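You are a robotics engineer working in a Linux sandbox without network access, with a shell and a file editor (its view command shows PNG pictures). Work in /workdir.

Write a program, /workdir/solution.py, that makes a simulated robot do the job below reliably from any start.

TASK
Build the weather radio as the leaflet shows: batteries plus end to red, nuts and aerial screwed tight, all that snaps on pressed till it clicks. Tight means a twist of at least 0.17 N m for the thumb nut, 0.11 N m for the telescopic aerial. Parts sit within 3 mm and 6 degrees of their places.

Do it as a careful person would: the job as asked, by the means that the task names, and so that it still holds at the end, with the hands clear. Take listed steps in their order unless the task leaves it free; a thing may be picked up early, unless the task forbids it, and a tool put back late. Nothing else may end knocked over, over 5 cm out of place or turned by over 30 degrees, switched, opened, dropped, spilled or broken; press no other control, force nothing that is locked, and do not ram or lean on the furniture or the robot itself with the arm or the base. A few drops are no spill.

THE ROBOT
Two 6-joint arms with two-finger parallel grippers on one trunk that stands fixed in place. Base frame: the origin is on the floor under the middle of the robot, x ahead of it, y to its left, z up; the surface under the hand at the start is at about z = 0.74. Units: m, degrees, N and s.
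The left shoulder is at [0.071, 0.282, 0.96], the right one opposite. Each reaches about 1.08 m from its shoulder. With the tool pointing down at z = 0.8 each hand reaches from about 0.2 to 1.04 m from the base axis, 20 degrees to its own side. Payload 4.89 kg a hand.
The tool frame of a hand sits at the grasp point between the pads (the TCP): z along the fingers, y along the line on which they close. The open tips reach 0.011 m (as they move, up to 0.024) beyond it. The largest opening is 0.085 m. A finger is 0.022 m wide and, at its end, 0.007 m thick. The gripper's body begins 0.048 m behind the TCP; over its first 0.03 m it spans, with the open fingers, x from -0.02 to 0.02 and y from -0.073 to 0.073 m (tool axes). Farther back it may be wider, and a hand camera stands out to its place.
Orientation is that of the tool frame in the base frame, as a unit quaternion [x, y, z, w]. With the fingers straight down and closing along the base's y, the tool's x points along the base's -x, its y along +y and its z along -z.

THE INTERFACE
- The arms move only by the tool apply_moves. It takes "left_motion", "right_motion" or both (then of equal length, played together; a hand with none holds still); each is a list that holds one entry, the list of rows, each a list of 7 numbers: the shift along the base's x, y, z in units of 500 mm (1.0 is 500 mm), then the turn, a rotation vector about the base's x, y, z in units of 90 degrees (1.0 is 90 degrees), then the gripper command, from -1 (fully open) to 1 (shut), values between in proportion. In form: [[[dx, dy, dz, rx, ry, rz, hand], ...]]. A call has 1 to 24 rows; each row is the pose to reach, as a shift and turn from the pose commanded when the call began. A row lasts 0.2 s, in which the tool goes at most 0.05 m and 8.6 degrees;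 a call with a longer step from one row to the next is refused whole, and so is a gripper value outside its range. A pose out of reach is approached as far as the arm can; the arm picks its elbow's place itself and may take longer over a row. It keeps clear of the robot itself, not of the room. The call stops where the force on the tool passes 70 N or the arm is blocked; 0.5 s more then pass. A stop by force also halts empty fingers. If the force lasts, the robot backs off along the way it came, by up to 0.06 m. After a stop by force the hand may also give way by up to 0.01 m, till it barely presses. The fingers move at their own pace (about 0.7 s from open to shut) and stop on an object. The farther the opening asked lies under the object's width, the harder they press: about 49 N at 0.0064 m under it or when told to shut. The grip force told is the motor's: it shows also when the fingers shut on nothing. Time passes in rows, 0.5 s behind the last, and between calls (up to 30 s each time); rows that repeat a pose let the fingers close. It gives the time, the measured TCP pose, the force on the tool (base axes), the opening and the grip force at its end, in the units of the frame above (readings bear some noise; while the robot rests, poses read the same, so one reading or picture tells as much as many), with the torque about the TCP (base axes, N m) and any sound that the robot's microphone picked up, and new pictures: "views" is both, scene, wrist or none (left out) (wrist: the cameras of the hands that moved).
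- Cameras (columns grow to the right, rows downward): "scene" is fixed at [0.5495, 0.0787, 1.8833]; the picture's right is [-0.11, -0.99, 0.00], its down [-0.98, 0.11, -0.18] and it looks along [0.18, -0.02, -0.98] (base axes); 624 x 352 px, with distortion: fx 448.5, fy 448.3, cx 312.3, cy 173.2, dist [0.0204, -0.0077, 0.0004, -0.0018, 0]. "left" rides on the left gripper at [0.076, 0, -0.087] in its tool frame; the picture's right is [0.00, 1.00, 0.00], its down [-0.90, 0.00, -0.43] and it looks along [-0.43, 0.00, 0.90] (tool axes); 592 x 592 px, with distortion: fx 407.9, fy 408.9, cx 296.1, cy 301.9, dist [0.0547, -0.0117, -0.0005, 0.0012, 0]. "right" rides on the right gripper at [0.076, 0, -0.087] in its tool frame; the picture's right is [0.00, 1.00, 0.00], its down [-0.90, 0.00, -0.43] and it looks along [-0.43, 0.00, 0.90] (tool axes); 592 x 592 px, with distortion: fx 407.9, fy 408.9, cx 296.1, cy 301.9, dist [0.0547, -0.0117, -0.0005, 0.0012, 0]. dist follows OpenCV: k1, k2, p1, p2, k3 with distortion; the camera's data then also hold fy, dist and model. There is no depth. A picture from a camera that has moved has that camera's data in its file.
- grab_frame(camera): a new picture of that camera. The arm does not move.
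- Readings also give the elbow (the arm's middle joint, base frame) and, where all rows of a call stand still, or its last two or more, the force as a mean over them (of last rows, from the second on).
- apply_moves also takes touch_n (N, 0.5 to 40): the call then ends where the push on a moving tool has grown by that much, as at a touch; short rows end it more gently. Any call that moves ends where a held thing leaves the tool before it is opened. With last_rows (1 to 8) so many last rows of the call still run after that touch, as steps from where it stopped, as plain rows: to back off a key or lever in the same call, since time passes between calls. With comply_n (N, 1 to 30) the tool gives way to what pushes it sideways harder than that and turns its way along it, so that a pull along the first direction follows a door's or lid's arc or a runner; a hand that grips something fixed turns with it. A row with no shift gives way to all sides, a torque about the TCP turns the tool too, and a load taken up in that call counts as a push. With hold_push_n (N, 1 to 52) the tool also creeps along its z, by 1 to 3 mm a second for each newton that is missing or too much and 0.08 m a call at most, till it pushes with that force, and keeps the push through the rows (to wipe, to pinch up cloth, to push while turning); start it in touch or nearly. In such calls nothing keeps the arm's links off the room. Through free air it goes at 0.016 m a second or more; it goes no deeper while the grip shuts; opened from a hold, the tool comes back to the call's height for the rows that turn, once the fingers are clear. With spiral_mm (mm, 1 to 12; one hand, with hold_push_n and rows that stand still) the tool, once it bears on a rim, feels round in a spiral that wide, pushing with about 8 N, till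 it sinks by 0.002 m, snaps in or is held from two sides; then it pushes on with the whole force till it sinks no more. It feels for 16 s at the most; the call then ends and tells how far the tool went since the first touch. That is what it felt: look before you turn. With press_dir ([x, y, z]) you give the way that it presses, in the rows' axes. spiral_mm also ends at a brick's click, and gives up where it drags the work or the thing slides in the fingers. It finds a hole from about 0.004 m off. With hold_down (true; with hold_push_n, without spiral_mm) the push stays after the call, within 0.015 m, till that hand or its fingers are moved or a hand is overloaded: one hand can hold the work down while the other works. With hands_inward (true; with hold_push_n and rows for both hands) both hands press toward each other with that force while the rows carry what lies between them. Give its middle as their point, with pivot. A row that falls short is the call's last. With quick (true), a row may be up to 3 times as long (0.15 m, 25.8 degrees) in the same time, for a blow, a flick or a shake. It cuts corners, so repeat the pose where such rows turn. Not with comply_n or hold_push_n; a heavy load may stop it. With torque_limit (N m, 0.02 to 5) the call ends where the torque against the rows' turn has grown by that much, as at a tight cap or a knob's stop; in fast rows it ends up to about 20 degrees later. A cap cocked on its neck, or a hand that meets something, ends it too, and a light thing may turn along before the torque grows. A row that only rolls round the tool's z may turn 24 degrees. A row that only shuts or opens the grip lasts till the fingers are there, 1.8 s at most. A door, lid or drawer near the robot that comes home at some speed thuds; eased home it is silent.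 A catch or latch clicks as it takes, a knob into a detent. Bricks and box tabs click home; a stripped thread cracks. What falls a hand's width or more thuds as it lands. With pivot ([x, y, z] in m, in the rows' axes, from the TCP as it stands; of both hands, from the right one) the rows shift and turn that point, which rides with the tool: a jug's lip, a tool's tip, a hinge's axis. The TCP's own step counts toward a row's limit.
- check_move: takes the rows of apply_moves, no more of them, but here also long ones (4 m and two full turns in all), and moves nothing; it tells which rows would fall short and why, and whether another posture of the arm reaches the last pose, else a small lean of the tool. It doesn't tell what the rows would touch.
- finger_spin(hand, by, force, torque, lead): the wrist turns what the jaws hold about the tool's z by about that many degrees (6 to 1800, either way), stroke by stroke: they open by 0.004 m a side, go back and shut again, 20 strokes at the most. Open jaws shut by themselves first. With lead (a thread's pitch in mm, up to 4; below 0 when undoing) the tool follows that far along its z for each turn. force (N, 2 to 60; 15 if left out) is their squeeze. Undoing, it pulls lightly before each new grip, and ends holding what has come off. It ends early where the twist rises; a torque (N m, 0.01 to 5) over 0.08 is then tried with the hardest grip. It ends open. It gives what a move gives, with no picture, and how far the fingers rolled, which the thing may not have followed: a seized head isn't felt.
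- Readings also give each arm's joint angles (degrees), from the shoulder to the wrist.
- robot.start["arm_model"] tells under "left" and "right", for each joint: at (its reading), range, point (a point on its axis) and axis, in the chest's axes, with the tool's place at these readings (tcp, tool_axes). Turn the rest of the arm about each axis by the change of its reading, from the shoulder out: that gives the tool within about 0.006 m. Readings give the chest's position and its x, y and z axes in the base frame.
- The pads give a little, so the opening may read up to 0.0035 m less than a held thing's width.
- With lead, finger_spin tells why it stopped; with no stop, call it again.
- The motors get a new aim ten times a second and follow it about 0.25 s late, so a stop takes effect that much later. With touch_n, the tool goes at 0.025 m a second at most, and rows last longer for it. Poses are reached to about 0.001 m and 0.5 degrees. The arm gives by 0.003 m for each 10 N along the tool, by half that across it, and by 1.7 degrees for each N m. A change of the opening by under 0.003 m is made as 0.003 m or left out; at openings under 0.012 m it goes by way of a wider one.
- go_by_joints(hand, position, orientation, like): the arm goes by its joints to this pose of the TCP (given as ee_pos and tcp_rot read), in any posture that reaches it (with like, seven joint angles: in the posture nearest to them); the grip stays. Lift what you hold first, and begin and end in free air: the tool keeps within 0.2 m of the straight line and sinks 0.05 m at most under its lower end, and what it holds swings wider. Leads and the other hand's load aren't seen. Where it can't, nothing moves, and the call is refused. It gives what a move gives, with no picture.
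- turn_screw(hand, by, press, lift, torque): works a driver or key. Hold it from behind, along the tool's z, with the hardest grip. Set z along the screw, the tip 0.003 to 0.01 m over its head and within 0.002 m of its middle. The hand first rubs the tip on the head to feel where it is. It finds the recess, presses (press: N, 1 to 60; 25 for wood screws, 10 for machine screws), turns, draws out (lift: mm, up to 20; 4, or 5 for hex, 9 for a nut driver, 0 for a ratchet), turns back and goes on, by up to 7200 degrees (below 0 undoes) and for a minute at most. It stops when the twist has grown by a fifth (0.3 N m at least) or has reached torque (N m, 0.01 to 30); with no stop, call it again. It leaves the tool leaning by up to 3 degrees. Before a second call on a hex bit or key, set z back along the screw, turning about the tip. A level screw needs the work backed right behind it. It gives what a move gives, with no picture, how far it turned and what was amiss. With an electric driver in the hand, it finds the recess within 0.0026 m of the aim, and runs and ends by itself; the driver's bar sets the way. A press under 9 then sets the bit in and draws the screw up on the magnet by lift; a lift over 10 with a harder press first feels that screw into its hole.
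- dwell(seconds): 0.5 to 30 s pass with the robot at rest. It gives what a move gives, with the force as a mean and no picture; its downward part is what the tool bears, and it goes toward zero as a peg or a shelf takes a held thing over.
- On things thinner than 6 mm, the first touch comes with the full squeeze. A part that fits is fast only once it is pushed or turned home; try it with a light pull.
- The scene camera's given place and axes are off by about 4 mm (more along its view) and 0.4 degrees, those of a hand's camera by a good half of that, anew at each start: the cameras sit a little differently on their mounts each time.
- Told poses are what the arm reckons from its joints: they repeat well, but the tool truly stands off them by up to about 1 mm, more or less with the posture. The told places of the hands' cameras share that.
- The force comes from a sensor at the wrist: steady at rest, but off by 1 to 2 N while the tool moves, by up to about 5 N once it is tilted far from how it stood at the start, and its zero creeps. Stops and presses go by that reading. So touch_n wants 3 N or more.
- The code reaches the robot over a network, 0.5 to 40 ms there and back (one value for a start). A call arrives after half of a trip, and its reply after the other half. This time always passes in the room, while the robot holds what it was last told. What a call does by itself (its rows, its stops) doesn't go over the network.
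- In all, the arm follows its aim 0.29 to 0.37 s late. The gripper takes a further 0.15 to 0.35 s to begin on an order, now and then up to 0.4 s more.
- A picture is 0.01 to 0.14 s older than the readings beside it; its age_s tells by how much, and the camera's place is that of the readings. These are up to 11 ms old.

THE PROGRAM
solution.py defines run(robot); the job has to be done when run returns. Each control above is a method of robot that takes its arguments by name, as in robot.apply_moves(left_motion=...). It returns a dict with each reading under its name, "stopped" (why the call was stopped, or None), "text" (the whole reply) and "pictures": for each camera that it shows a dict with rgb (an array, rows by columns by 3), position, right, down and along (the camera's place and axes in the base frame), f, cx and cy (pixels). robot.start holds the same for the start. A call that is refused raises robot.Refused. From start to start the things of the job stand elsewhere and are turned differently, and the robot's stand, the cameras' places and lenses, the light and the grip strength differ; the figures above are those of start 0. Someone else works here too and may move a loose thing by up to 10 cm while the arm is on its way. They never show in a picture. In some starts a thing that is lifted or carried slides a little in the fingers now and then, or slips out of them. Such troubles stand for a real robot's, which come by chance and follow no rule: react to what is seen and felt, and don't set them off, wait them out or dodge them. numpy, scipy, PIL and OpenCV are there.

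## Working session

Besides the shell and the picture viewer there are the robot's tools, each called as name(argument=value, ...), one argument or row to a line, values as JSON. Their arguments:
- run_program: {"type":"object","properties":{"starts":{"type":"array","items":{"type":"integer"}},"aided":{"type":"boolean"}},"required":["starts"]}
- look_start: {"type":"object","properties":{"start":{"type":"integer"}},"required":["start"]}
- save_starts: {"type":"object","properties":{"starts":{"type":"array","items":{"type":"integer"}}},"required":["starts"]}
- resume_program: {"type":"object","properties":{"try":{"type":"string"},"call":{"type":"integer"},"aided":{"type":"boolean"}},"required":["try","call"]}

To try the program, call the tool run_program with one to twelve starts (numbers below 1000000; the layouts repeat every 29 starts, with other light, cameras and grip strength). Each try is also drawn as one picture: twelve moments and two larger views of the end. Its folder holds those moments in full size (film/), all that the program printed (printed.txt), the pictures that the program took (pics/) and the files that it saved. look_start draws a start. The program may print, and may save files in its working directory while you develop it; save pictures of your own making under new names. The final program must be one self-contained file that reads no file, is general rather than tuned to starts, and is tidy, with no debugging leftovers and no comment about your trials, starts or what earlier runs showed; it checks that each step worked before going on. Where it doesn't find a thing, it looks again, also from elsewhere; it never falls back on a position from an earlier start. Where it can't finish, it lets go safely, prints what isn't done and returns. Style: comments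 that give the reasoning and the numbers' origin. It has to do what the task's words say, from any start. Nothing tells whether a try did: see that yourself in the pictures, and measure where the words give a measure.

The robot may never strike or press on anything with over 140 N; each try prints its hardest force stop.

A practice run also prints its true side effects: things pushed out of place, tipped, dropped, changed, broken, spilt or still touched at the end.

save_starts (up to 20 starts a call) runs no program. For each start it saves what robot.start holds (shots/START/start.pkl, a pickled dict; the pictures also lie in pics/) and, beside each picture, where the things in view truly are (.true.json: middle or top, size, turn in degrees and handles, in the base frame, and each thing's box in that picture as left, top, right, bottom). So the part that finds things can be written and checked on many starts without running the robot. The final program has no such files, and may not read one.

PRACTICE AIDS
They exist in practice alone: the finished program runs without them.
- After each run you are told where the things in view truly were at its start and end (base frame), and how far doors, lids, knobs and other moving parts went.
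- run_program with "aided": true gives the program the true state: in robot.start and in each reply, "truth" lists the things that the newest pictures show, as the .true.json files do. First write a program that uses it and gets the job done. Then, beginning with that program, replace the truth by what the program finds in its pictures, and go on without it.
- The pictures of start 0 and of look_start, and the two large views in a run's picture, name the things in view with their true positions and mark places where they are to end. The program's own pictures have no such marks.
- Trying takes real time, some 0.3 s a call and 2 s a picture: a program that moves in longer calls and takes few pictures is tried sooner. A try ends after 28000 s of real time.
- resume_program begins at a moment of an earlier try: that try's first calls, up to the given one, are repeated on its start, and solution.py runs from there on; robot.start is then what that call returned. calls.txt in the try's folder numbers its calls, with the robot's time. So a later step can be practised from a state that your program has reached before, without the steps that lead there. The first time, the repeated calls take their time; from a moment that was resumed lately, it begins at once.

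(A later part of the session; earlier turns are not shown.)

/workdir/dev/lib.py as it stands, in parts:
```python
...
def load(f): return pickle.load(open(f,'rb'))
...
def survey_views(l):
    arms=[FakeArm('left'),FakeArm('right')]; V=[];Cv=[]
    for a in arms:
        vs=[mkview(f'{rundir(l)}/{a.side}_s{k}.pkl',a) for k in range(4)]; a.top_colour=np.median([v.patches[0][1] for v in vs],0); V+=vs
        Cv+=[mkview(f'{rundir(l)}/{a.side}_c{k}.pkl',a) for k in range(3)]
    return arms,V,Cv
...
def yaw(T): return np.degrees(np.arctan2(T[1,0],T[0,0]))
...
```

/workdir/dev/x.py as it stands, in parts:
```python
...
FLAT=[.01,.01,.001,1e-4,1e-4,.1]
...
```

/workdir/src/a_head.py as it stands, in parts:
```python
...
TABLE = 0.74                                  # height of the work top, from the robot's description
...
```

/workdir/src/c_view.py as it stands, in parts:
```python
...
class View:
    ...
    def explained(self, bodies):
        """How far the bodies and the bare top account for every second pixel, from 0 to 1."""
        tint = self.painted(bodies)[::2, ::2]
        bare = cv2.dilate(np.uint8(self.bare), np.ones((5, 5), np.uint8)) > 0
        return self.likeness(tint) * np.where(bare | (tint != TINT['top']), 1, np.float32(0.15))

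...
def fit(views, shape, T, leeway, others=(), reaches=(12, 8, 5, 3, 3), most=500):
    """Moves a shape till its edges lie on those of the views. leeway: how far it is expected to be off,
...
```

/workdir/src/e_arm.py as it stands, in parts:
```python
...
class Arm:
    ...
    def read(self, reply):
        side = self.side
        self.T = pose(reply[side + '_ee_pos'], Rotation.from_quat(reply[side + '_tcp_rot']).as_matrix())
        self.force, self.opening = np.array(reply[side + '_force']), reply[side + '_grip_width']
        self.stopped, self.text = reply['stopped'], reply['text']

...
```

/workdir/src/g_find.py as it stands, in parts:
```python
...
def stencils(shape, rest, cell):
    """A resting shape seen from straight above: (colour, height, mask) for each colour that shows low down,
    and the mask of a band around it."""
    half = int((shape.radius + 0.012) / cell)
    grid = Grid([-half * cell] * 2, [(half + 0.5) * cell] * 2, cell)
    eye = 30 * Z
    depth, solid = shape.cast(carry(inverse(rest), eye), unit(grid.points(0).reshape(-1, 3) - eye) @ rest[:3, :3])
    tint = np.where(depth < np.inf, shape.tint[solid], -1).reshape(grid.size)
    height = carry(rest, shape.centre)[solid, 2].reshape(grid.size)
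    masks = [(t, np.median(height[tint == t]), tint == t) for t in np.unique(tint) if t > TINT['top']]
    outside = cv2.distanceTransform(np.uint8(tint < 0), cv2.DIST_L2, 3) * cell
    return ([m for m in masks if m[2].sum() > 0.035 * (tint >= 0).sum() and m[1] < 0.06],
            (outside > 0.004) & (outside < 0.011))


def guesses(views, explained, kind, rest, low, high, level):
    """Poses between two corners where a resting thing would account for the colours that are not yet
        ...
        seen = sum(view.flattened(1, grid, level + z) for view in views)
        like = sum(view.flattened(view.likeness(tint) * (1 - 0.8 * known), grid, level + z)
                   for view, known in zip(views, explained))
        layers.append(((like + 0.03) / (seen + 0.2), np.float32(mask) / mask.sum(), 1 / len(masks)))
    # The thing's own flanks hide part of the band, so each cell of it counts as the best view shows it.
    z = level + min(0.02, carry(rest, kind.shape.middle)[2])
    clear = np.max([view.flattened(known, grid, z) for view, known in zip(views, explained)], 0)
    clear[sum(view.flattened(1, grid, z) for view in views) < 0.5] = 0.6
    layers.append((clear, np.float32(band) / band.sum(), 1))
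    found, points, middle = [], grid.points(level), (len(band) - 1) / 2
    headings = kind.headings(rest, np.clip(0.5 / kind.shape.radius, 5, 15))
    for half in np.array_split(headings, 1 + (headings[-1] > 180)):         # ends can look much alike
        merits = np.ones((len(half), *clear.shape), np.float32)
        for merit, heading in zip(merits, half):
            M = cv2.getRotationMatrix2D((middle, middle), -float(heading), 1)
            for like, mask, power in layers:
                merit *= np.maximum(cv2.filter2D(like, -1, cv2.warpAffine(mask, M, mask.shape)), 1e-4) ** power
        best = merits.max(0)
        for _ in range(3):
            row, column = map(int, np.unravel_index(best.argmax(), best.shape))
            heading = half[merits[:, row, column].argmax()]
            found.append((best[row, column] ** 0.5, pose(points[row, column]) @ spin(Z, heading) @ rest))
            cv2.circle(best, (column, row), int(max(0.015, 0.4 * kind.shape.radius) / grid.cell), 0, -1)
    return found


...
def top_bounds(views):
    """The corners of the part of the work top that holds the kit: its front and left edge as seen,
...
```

View /workdir/dev/m.png

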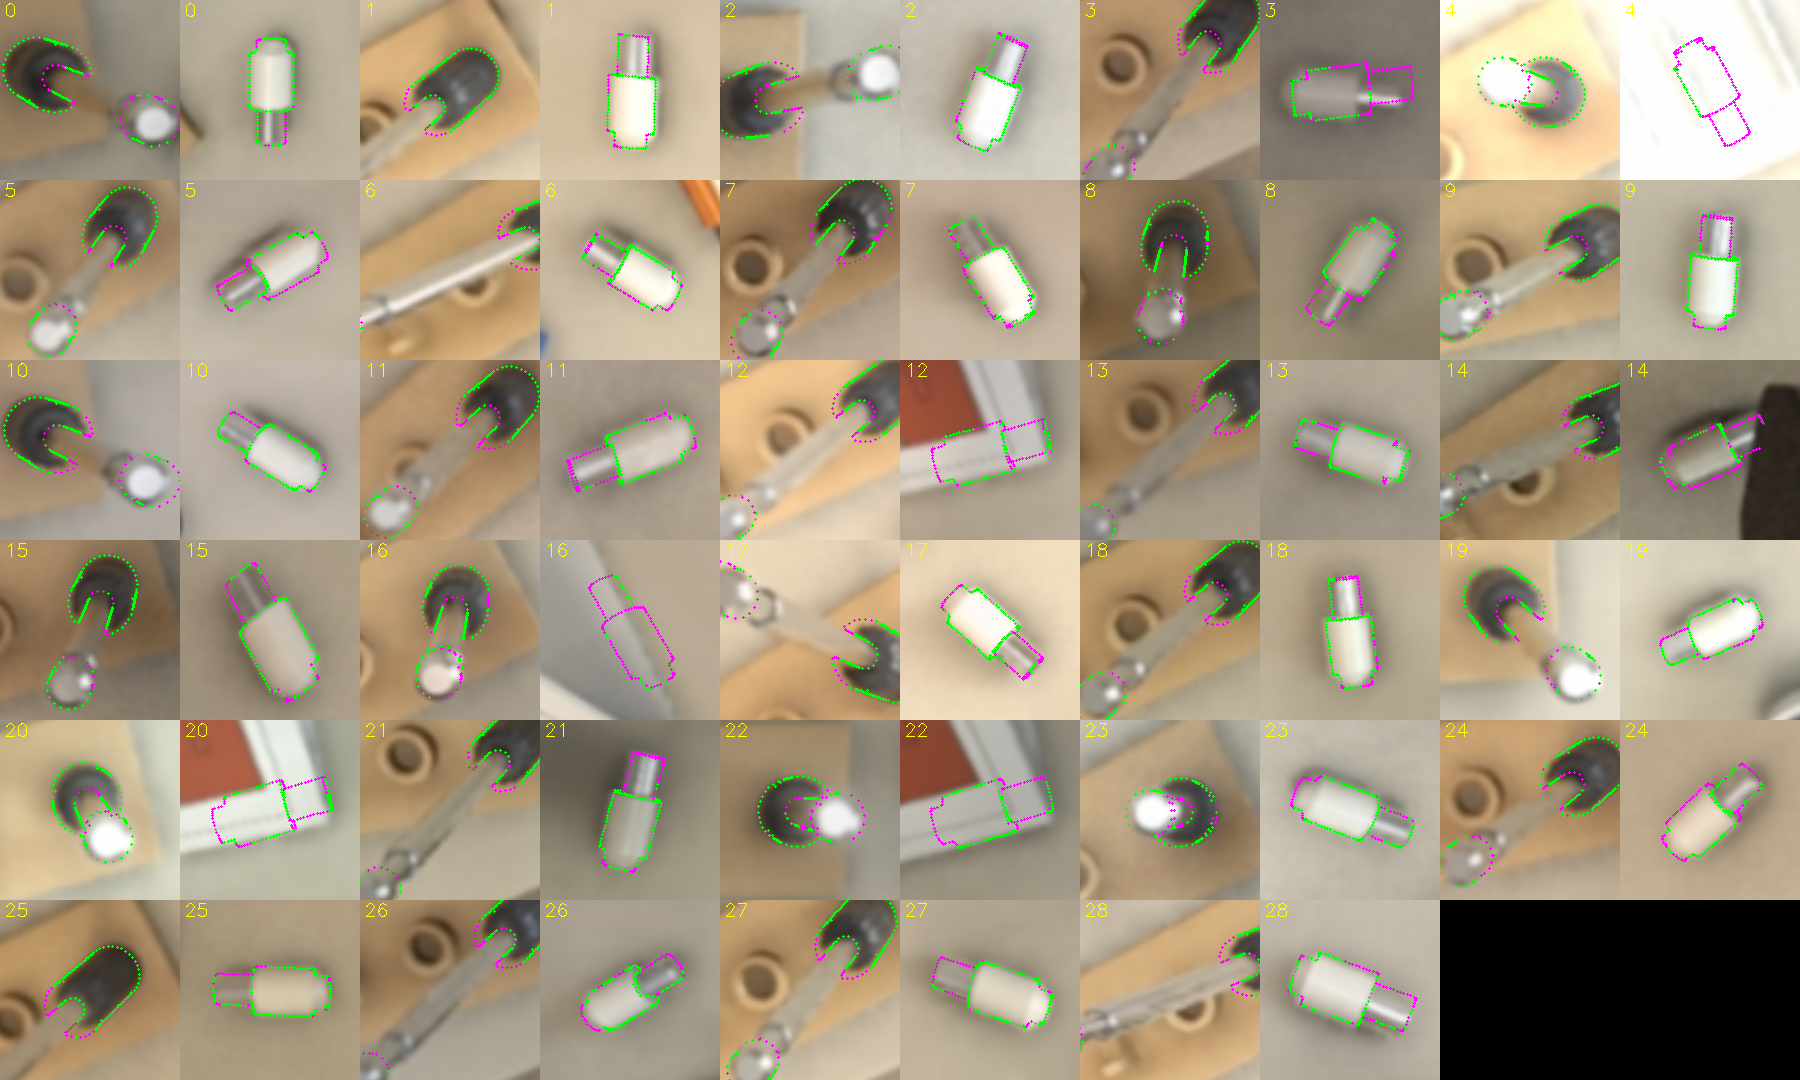

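```bash
cd /workdir/dev && cat > s8.py <<'E'
from lib import *
cv2.setNumThreads(1)
TR=load('truth.pkl'); k=KINDS['chassis']
for l in map(int,sys.argv[1:]):
    arms,V,Cv=survey_views(l); B=top_bounds(V); t=TR[l][0]
    G=sorted(guesses(V,[v.explained([]) for v in V],k,k.rests[0],B[0],B[1],TABLE),key=lambda g:-g[0])[:3]
    e=lambda T:f"{np.round((T[:2,3]-t['centre'][:2])*1000)} {(yaw(T)-t['yaw']+180)%360-180:.0f}"
    print(l,*[f"{m:.2f} {e(T)} -> {e(T2)} {s:.2f} |" for m,T in G for T2,s in [fit(V,k.shape,T,FLAT,(),(21,8,5,3),200)]])
E
python s8.py 9 22 3 8 7 0 14 12 4 13
```

```text
9 0.43 [-23.  83.] -101 -> [-19.  85.] -101 0.03 | 0.42 [-17.  88.] -96 -> [-15.  87.] -98 0.04 | 0.42 [10. 12.] -6 -> [8. 4.] -5 0.17 |
22 0.47 [-5. 71.] 89 -> [-4. 65.] 87 0.08 | 0.46 [-11.  71.] 84 -> [-8. 68.] 83 0.06 | 0.43 [44. 11.] -1 -> [45.  3.] -0 0.24 |
3 0.48 [-7.  2.] 3 -> [-0.  1.] -1 0.32 | 0.45 [ 64. -58.] -92 -> [ 66. -46.] -91 0.16 | 0.45 [ 173. -314.] -2 -> [ 171. -307.] -7 0.10 |
8 0.47 [-6. -6.] 0 -> [1. 0.] 1 0.36 | 0.46 [48. 81.] 95 -> [49. 83.] 100 0.06 | 0.46 [-17.  87.] 80 -> [-15.  88.] 81 0.04 |
7 0.48 [-1. -5.] 0 -> [ 2. -1.] -1 0.41 | 0.46 [-7. 87.] 85 -> [-5. 85.] 86 0.06 | 0.46 [-7. 87.] 90 -> [-7. 86.] 89 0.07 |
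0 0.49 [-1.  7.] 0 -> [ 1. -2.] -1 0.47 | 0.48 [-28. -53.] -110 -> [-27. -50.] -111 0.05 | 0.47 [-17. -74.] -90 -> [-15. -65.] -92 0.07 |
14 0.47 [-12.  82.] 102 -> [-8. 82.] 100 0.05 | 0.46 [-1. 82.] 82 -> [-0. 81.] 82 0.08 | 0.45 [-34. -70.] -103 -> [-32. -67.] -104 0.05 |
12 0.49 [-6. -3.] 0 -> [0. 1.] 0 0.40 | 0.48 [43. 90.] 95 -> [44. 91.] 100 0.05 | 0.45 [-6. 85.] 85 -> [-8. 83.] 88 0.05 |
4 0.46 [-2. -7.] -0 -> [-0.  1.] -0 0.72 | 0.46 [-35.  69.] 90 -> [-31.  70.] 90 0.05 | 0.45 [-24.  96.] 70 -> [-25.  99.] 71 0.02 |
13 0.47 [ -2. -13.] -2 -> [-1.  0.] -0 0.53 | 0.45 [-7. 20.] -7 -> [-3. 12.] -6 0.10 | 0.44 [-89. -13.] 128 -> [-86. -12.] 130 0.05 |
```

```bash
cd /workdir && python - <<'E'
s=open('src/g_find.py').read()
s=s.replace("half = int((shape.radius + 0.012) / cell)","gap = 0.003 + 0.08 * shape.radius                     # large things have wide shadows\n    half = int((shape.radius + gap + 0.008) / cell)")
s=s.replace("(outside > 0.004) & (outside < 0.011))","(outside > gap) & (outside < gap + 0.007))")
s=s.replace("np.float32(band) / band.sum(), 1))","np.float32(band) / band.sum(), 0.5))").replace("best[row, column] ** 0.5","best[row, column] ** (2 / 3)")
open('src/g_find.py','w').write(s)
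E
cd dev; python s8.py 9 22 3 8 7 0 14 12 4 13
```

```text
9 0.61 [-1.  1.] -1 -> [2. 1.] -0 0.42 | 0.43 [ 4. -4.] 179 -> [3. 2.] -180 0.34 | 0.35 [-77.  -4.] -6 -> [-81.  -5.] -5 0.09 |
22 0.65 [0. 6.] -1 -> [0. 2.] 0 0.72 | 0.45 [ 0. -5.] 179 -> [-0.  2.] -180 0.28 | 0.41 [-5. 60.] 89 -> [-3. 62.] 89 0.12 |
3 0.57 [4. 2.] -2 -> [0. 1.] -1 0.33 | 0.44 [ 4. -4.] 178 -> [ 1. -1.] 179 0.19 | 0.40 [70.  7.] -12 -> [67.  2.] -11 0.10 |
8 0.62 [4. 5.] 0 -> [1. 1.] 0 0.35 | 0.46 [ 4. -1.] -180 -> [1. 0.] -179 0.14 | 0.40 [ 59. -55.] -90 -> [ 61. -56.] -91 0.13 |
7 0.65 [ 4. -0.] 0 -> [ 3. -1.] -1 0.41 | 0.44 [4. 5.] -180 -> [ 3. -1.] 179 0.23 | 0.41 [70. -5.] -15 -> [62. -6.] -11 0.07 |
0 0.66 [ 4. -3.] 0 -> [ 1. -1.] -1 0.47 | 0.47 [ 4. -9.] -180 -> [ 2. -3.] 179 0.21 | 0.43 [-45.  40.] -40 -> [-47.  39.] -40 0.05 |
14 0.60 [-1.  6.] 2 -> [-0.  3.] -2 0.48 | 0.42 [5. 1.] 177 -> [1. 3.] 178 0.22 | 0.42 [-6. 72.] 82 -> [-8. 73.] 80 0.06 |
12 0.63 [4. 3.] 0 -> [0. 2.] 0 0.40 | 0.47 [ 4. -8.] -180 -> [ 2. -0.] -179 0.19 | 0.41 [37. 85.] 95 -> [38. 78.] 97 0.06 |
4 0.64 [-2.  3.] -0 -> [-0.  1.] -0 0.72 | 0.45 [3. 3.] -180 -> [-0.  1.] 180 0.23 | 0.41 [63.  9.] -10 -> [55.  7.] -8 0.14 |
13 0.65 [-2. -2.] -2 -> [-1.  0.] -0 0.52 | 0.56 [-2.  9.] -7 -> [-1.  0.] -0 0.53 | 0.41 [-83.   3.] 178 -> [-77.  -2.] -180 0.13 |
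```

```bash
cd /workdir && ls -la . src dev && wc -l src/*.py && cat src/a_head.py src/b_shape.py
```

```text
.:
total 64
drwxr-xr-x  8 agent agent  4096 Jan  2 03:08 .
drwxr-xr-x 22 root  root   4096 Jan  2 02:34 ..
drwxr-xr-x  2 agent agent  4096 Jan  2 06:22 dev
drwxr-xr-x  2 agent agent  4096 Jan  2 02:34 pics
drwxr-xr-x 44 agent agent  4096 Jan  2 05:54 runs
drwxr-xr-x 31 agent agent  4096 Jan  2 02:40 shots
-rw-r--r--  1 agent agent 32477 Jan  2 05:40 solution.py
drwxr-xr-x  2 agent agent  4096 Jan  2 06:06 src
drwxr-xr-x  3 agent agent  4096 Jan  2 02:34 start0

dev:
total 4504
drwxr-xr-x 2 agent agent    4096 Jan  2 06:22 .
drwxr-xr-x 8 agent agent    4096 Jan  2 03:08 ..
-rw-r--r-- 1 agent agent    6584 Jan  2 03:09 G0.pkl
-rw-r--r-- 1 agent agent     442 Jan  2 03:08 M0.pkl
-rw-r--r-- 1 agent agent     442 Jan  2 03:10 M1.pkl
-rw-r--r-- 1 agent agent    3201 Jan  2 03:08 ba.py
-rw-r--r-- 1 agent agent    4694 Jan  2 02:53 base.py
-rw-r--r-- 1 agent agent     761 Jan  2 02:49 crop.py
-rw-r--r-- 1 agent agent    1178 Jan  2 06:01 data.py
-rw-r--r-- 1 agent agent    2011 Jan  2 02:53 e1.py
-rw-r--r-- 1 agent agent    1318 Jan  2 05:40 e10.py
-rw-r--r-- 1 agent agent    2076 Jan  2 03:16 e2.py
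-rw-r--r-- 1 agent agent    1757 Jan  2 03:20 e3.py
-rw-r--r-- 1 agent agent    1847 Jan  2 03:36 e4.py
-rw-r--r-- 1 agent agent    2925 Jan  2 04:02 e5.py
-rw-r--r-- 1 agent agent    2157 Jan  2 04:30 e6.py
-rw-r--r-- 1 agent agent    2042 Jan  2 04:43 e7.py
-rw-r--r-- 1 agent agent    1140 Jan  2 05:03 e8.py
-rw-r--r-- 1 agent agent    1382 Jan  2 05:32 e9.py
-rw-r--r-- 1 agent agent    1021 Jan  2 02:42 geo.py
-rw-r--r-- 1 agent agent    2051 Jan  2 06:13 lib.py
-rw-r--r-- 1 agent agent 1728198 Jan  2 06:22 m.png
-rw-r--r-- 1 agent agent 2616500 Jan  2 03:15 m1.png
-rw-r--r-- 1 agent agent     327 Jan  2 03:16 mk.py
-rw-r--r-- 1 agent agent     299 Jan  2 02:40 mont.py
-rw-r--r-- 1 agent agent     921 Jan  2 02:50 mos.py
-rw-r--r-- 1 agent agent     815 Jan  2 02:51 ortho.py
-rw-r--r-- 1 agent agent    1589 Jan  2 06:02 s1.py
-rw-r--r-- 1 agent agent     907 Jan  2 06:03 s2.py
-rw-r--r-- 1 agent agent    2723 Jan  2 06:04 s3.py
-rw-r--r-- 1 agent agent    1486 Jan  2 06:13 s4.py
-rw-r--r-- 1 agent agent     410 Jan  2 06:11 s5.py
-rw-r--r-- 1 agent agent     260 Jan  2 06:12 s6.py
-rw-r--r-- 1 agent agent     503 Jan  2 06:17 s7.py
-rw-r--r-- 1 agent agent     496 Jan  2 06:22 s8.py
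-rw-r--r-- 1 agent agent    1278 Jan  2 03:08 shapes0.py
-rw-r--r-- 1 agent agent    1145 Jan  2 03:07 side.py
-rw-r--r-- 1 agent agent    1062 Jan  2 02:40 stats.py
-rw-r--r-- 1 agent agent    1240 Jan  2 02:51 t1.py
-rw-r--r-- 1 agent agent     475 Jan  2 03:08 t2.py
-rw-r--r-- 1 agent agent    1451 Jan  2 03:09 t3.py
-rw-r--r-- 1 agent agent    3847 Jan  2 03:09 t4.py
-rw-r--r-- 1 agent agent    4988 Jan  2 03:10 t5.py
-rw-r--r-- 1 agent agent     780 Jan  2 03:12 t6.py
-rw-r--r-- 1 agent agent   67363 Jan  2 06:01 truth.pkl
-rw-r--r-- 1 agent agent     700 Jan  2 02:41 v.py
-rw-r--r-- 1 agent agent    4132 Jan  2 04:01 x.py

src:
total 64
drwxr-xr-x 2 agent agent  4096 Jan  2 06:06 .
drwxr-xr-x 8 agent agent  4096 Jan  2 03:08 ..
-rw-r--r-- 1 agent agent  1671 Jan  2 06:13 a_head.py
-rw-r--r-- 1 agent agent  6439 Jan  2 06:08 b_shape.py
-rw-r--r-- 1 agent agent 12588 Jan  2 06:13 c_view.py
-rw-r--r-- 1 agent agent  4294 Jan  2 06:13 d_parts.py
-rw-r--r-- 1 agent agent  7724 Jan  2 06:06 e_arm.py
-rw-r--r-- 1 agent agent  1610 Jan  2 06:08 f_kinds.py
-rw-r--r-- 1 agent agent  5806 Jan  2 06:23 g_find.py
   59 src/a_head.py
  114 src/b_shape.py
  224 src/c_view.py
   60 src/d_parts.py
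  143 src/e_arm.py
   29 src/f_kinds.py
  102 src/g_find.py
  731 total
"""Builds the weather radio of the leaflet with two arms and their hand cameras."""
import functools
import itertools

import cv2
import numpy as np
from scipy.spatial.transform import Rotation

MM = 0.001
TABLE = 0.74                                  # height of the work top, from the robot's description
X, Y, Z = np.eye(3)


# ---------------------------------------------------------------------------------------------
# Poses: 4 x 4 matrices, metres
# ---------------------------------------------------------------------------------------------

def pose(at=(0, 0, 0), turn=None):
    T = np.eye(4)
    T[:3, 3] = at
    if turn is not None:
        T[:3, :3] = turn
    return T


def spin(axis, degrees):
    """A turn about an axis through the origin."""
    return pose(turn=Rotation.from_rotvec(np.radians(degrees) * np.asarray(axis, float)).as_matrix())


def inverse(T):
    return pose(-T[:3, :3].T @ T[:3, 3], T[:3, :3].T)


def carry(T, points):
    return np.asarray(points) @ T[:3, :3].T + T[:3, 3]


def unit(v):
    return v / np.maximum(np.linalg.norm(v, axis=-1, keepdims=True), 1e-12)


def twisted(T, twist, about):
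    """T shifted by twist[:3] and turned by the rotation vector twist[3:] about a point."""
    return pose(about + twist[:3], Rotation.from_rotvec(twist[3:]).as_matrix()) @ pose(-about) @ T


def turn_between(A, B):
    """The rotation vector, in base axes and degrees, that takes pose A to pose B."""
    return Rotation.from_matrix(B[:3, :3] @ A[:3, :3].T).as_rotvec(degrees=True)


def angle(a, b):
    return np.degrees(np.arccos(np.clip(unit(a) @ unit(b), -1, 1)))


def raised(T, height):
    return pose(height * Z) @ T


# ---------------------------------------------------------------------------------------------
# Shapes: unions of boxes and upright cylinders, given in mm
# ---------------------------------------------------------------------------------------------

# A tone is the log of brightness, of red over green and of yellow over blue, each relative to the work
# top beside it; that takes out the light and the camera's cast. Listed: the usual tone and its spread.
TONE = np.float32([[1 / 3, 1 / 3, 1 / 3], [1, -1, 0], [0.5, 0.5, -1]])
COLOURS = {
    'top': (-0.03, 0.01, 0.01, 0.25, 0.06, 0.08), 'hole': (-0.7, 0, 0, 0.5, 0.3, 0.3),
    'black': (-1.05, -0.04, -0.12, 0.35, 0.12, 0.2), 'grey': (0.04, -0.05, -0.14, 0.15, 0.04, 0.06),
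    'steel': (-0.12, -0.04, -0.11, 0.5, 0.07, 0.1), 'white': (0.25, -0.03, -0.1, 0.2, 0.05, 0.08),
    'cream': (0.18, -0.03, -0.06, 0.12, 0.04, 0.05), 'wood': (-0.12, 0.2, 0.42, 0.25, 0.07, 0.12),
    'orange': (-0.55, 0.68, 0.75, 0.45, 0.17, 0.27), 'red': (-0.9, 1.2, 0.7, 0.45, 0.28, 0.25),
    'yellow': (-0.35, 0.18, 1.05, 0.35, 0.12, 0.35), 'brass': (-0.5, 0.18, 0.95, 0.55, 0.12, 0.35),
    'copper': (-0.75, 0.55, 0.98, 0.5, 0.17, 0.35), 'green': (-0.9, -0.48, -0.05, 0.35, 0.22, 0.12),
    'teal': (-0.42, -0.62, -0.47, 0.35, 0.17, 0.14), 'blue': (-0.55, -0.34, -0.6, 0.35, 0.15, 0.2),
    'purple': (-0.45, 0.15, -0.48, 0.5, 0.15, 0.22),
}
TINT = {name: i for i, name in enumerate(COLOURS)}
TONES, SPREADS = np.hsplit(np.float32(list(COLOURS.values())), 2)
PALETTE = np.exp(TONES @ np.linalg.inv(TONE).T)


def box(x, y, z0, z1, length, width, colour):
    return x, y, (z0 + z1) / 2, length / 2, width / 2, (z1 - z0) / 2, -1, TINT[colour]


def disc(x, y, z0, z1, radius, colour, bore=0):
    return x, y, (z0 + z1) / 2, radius, radius, (z1 - z0) / 2, bore, TINT[colour]


class Shape:
    def __init__(self, *solids, spacing=1.5):
        table = np.array(solids, float)
        self.centre, self.half = table[:, :3] * MM, table[:, 3:6] * MM
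        self.round, self.bore = table[:, 6] >= 0, np.maximum(table[:, 6], 0) * MM
        self.tint = table[:, 7].astype(int)
        self.low, self.high = (self.centre - self.half).min(0), (self.centre + self.half).max(0)
        self.middle, self.radius = (self.low + self.high) / 2, np.linalg.norm(self.high - self.low) / 2
        ring = np.array([(np.cos(a), np.sin(a), end) for a in np.arange(12) * np.pi / 6 for end in (-1, 1)])
        self.corners = self.centre[:, None] + self.half[:, None] * np.where(
            self.round[:, None, None], ring, np.sign(ring + 1e-9))
        self.spacing = spacing * MM
        self._sample_edges()

    def _steps(self, half):
        n = int(2 * half / self.spacing)
        return (np.arange(n) + 0.5) / max(n, 1) * 2 - 1

    def _sample_edges(self):
        """Edge samples as rows (solid, offset in half sizes, direction), and those on cylinder flanks."""
        rims, flanks = [], []
        for i, half in enumerate(self.half):
            if self.round[i]:
                for size in {1.0, self.bore[i] / half[0]} - {0.0}:
                    a = np.pi * self._steps(np.pi * half[0] * size)
                    rims += [(i, size * c, size * s, end, -s, c, 0)
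                             for c, s in zip(np.cos(a), np.sin(a)) for end in (-1, 1)]
                flanks += [(i, side, t) for side in (-1, 1) for t in self._steps(half[2])]
            else:
                for k, a, b in itertools.product(range(3), (-1, 1), (-1, 1)):
                    rims += [(i, *np.roll((t, a, b), k), *np.eye(3)[k]) for t in self._steps(half[k])]
        self.rims, self.flanks = np.array(rims).reshape(-1, 7), np.array(flanks).reshape(-1, 3)

    def edges(self, eye):
        """Points, directions and solids of all that can show as an edge from the eye (own frame)."""
        i, j = self.rims[:, 0].astype(int), self.flanks[:, 0].astype(int)
        towards = (eye - self.centre[j]) * (1, 1, 0)
        near = np.minimum(self.half[j, :1] / np.maximum(np.linalg.norm(towards, axis=1, keepdims=True), 1e-9), 1)
        towards = unit(towards)
        grazing = near * towards + np.sqrt(1 - near ** 2) * np.cross(Z, towards) * self.flanks[:, 1:2]
        grazing[:, 2] = self.flanks[:, 2]
        solid = np.r_[i, j]
        return (self.centre[solid] + self.half[solid] * np.r_[self.rims[:, 1:4], grazing],
                np.r_[self.rims[:, 4:], np.tile(Z, (len(j), 1))], solid)

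    def cast(self, eye, rays):
        """For unit rays from the eye (own frame): distance to the first solid (inf if none), and which."""
        depth, first = np.full(len(rays), np.inf), np.zeros(len(rays), int)
        to_middle = self.middle - eye
        close = np.flatnonzero(to_middle @ to_middle - (rays @ to_middle) ** 2 < self.radius ** 2)
        if not len(close):
            return depth, first
        d = rays[close].astype(np.float32)
        d[d == 0] = 1e-9
        o, half = (eye - self.centre).astype(np.float32), self.half.astype(np.float32)
        enter, leave = np.float32(0), np.float32(np.inf)
        for k in range(3):
            mid, span = -o[:, k] / d[:, k:k + 1], half[:, k] / np.abs(d[:, k:k + 1])
            enter, leave = np.maximum(enter, mid - span), np.minimum(leave, mid + span)
        c = self.round
        flat = (d[:, :2] ** 2).sum(1, keepdims=True)
        mid = -(d[:, :2] @ o[c, :2].T) / flat
        miss = (d[:, :1] * o[c, 1] - d[:, 1:2] * o[c, 0]) ** 2 / flat
        outer, inner = (np.sqrt(np.maximum(r ** 2 - miss, 0) / flat) for r in (half[c, 0], self.bore[c]))
        t = np.maximum(enter[:, c], mid - outer)
        enter[:, c] = np.where(np.abs(t - mid) < inner, mid + inner, t)
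        leave[:, c] = np.minimum(leave[:, c], mid + outer)
        enter[enter >= leave] = np.inf
        depth[close], first[close] = enter.min(1), enter.argmin(1)
        return depth, first

    def distance(self, points):
        """Distance of points (own frame) from the shape; negative inside."""
        q = np.abs(points[:, None] - self.centre)
        across = np.hypot(q[:, self.round, 0], q[:, self.round, 1])
        q -= self.half
        ring = self.bore[self.round] > 0
        q[:, self.round, 0] = np.maximum(across - self.half[self.round, 0],
                                         np.where(ring, self.bore[self.round] - across, -1))
        q[:, self.round, 1] = -1
        return (np.linalg.norm(np.maximum(q, 0), axis=2) + np.minimum(q.max(2), 0)).min(1)
```

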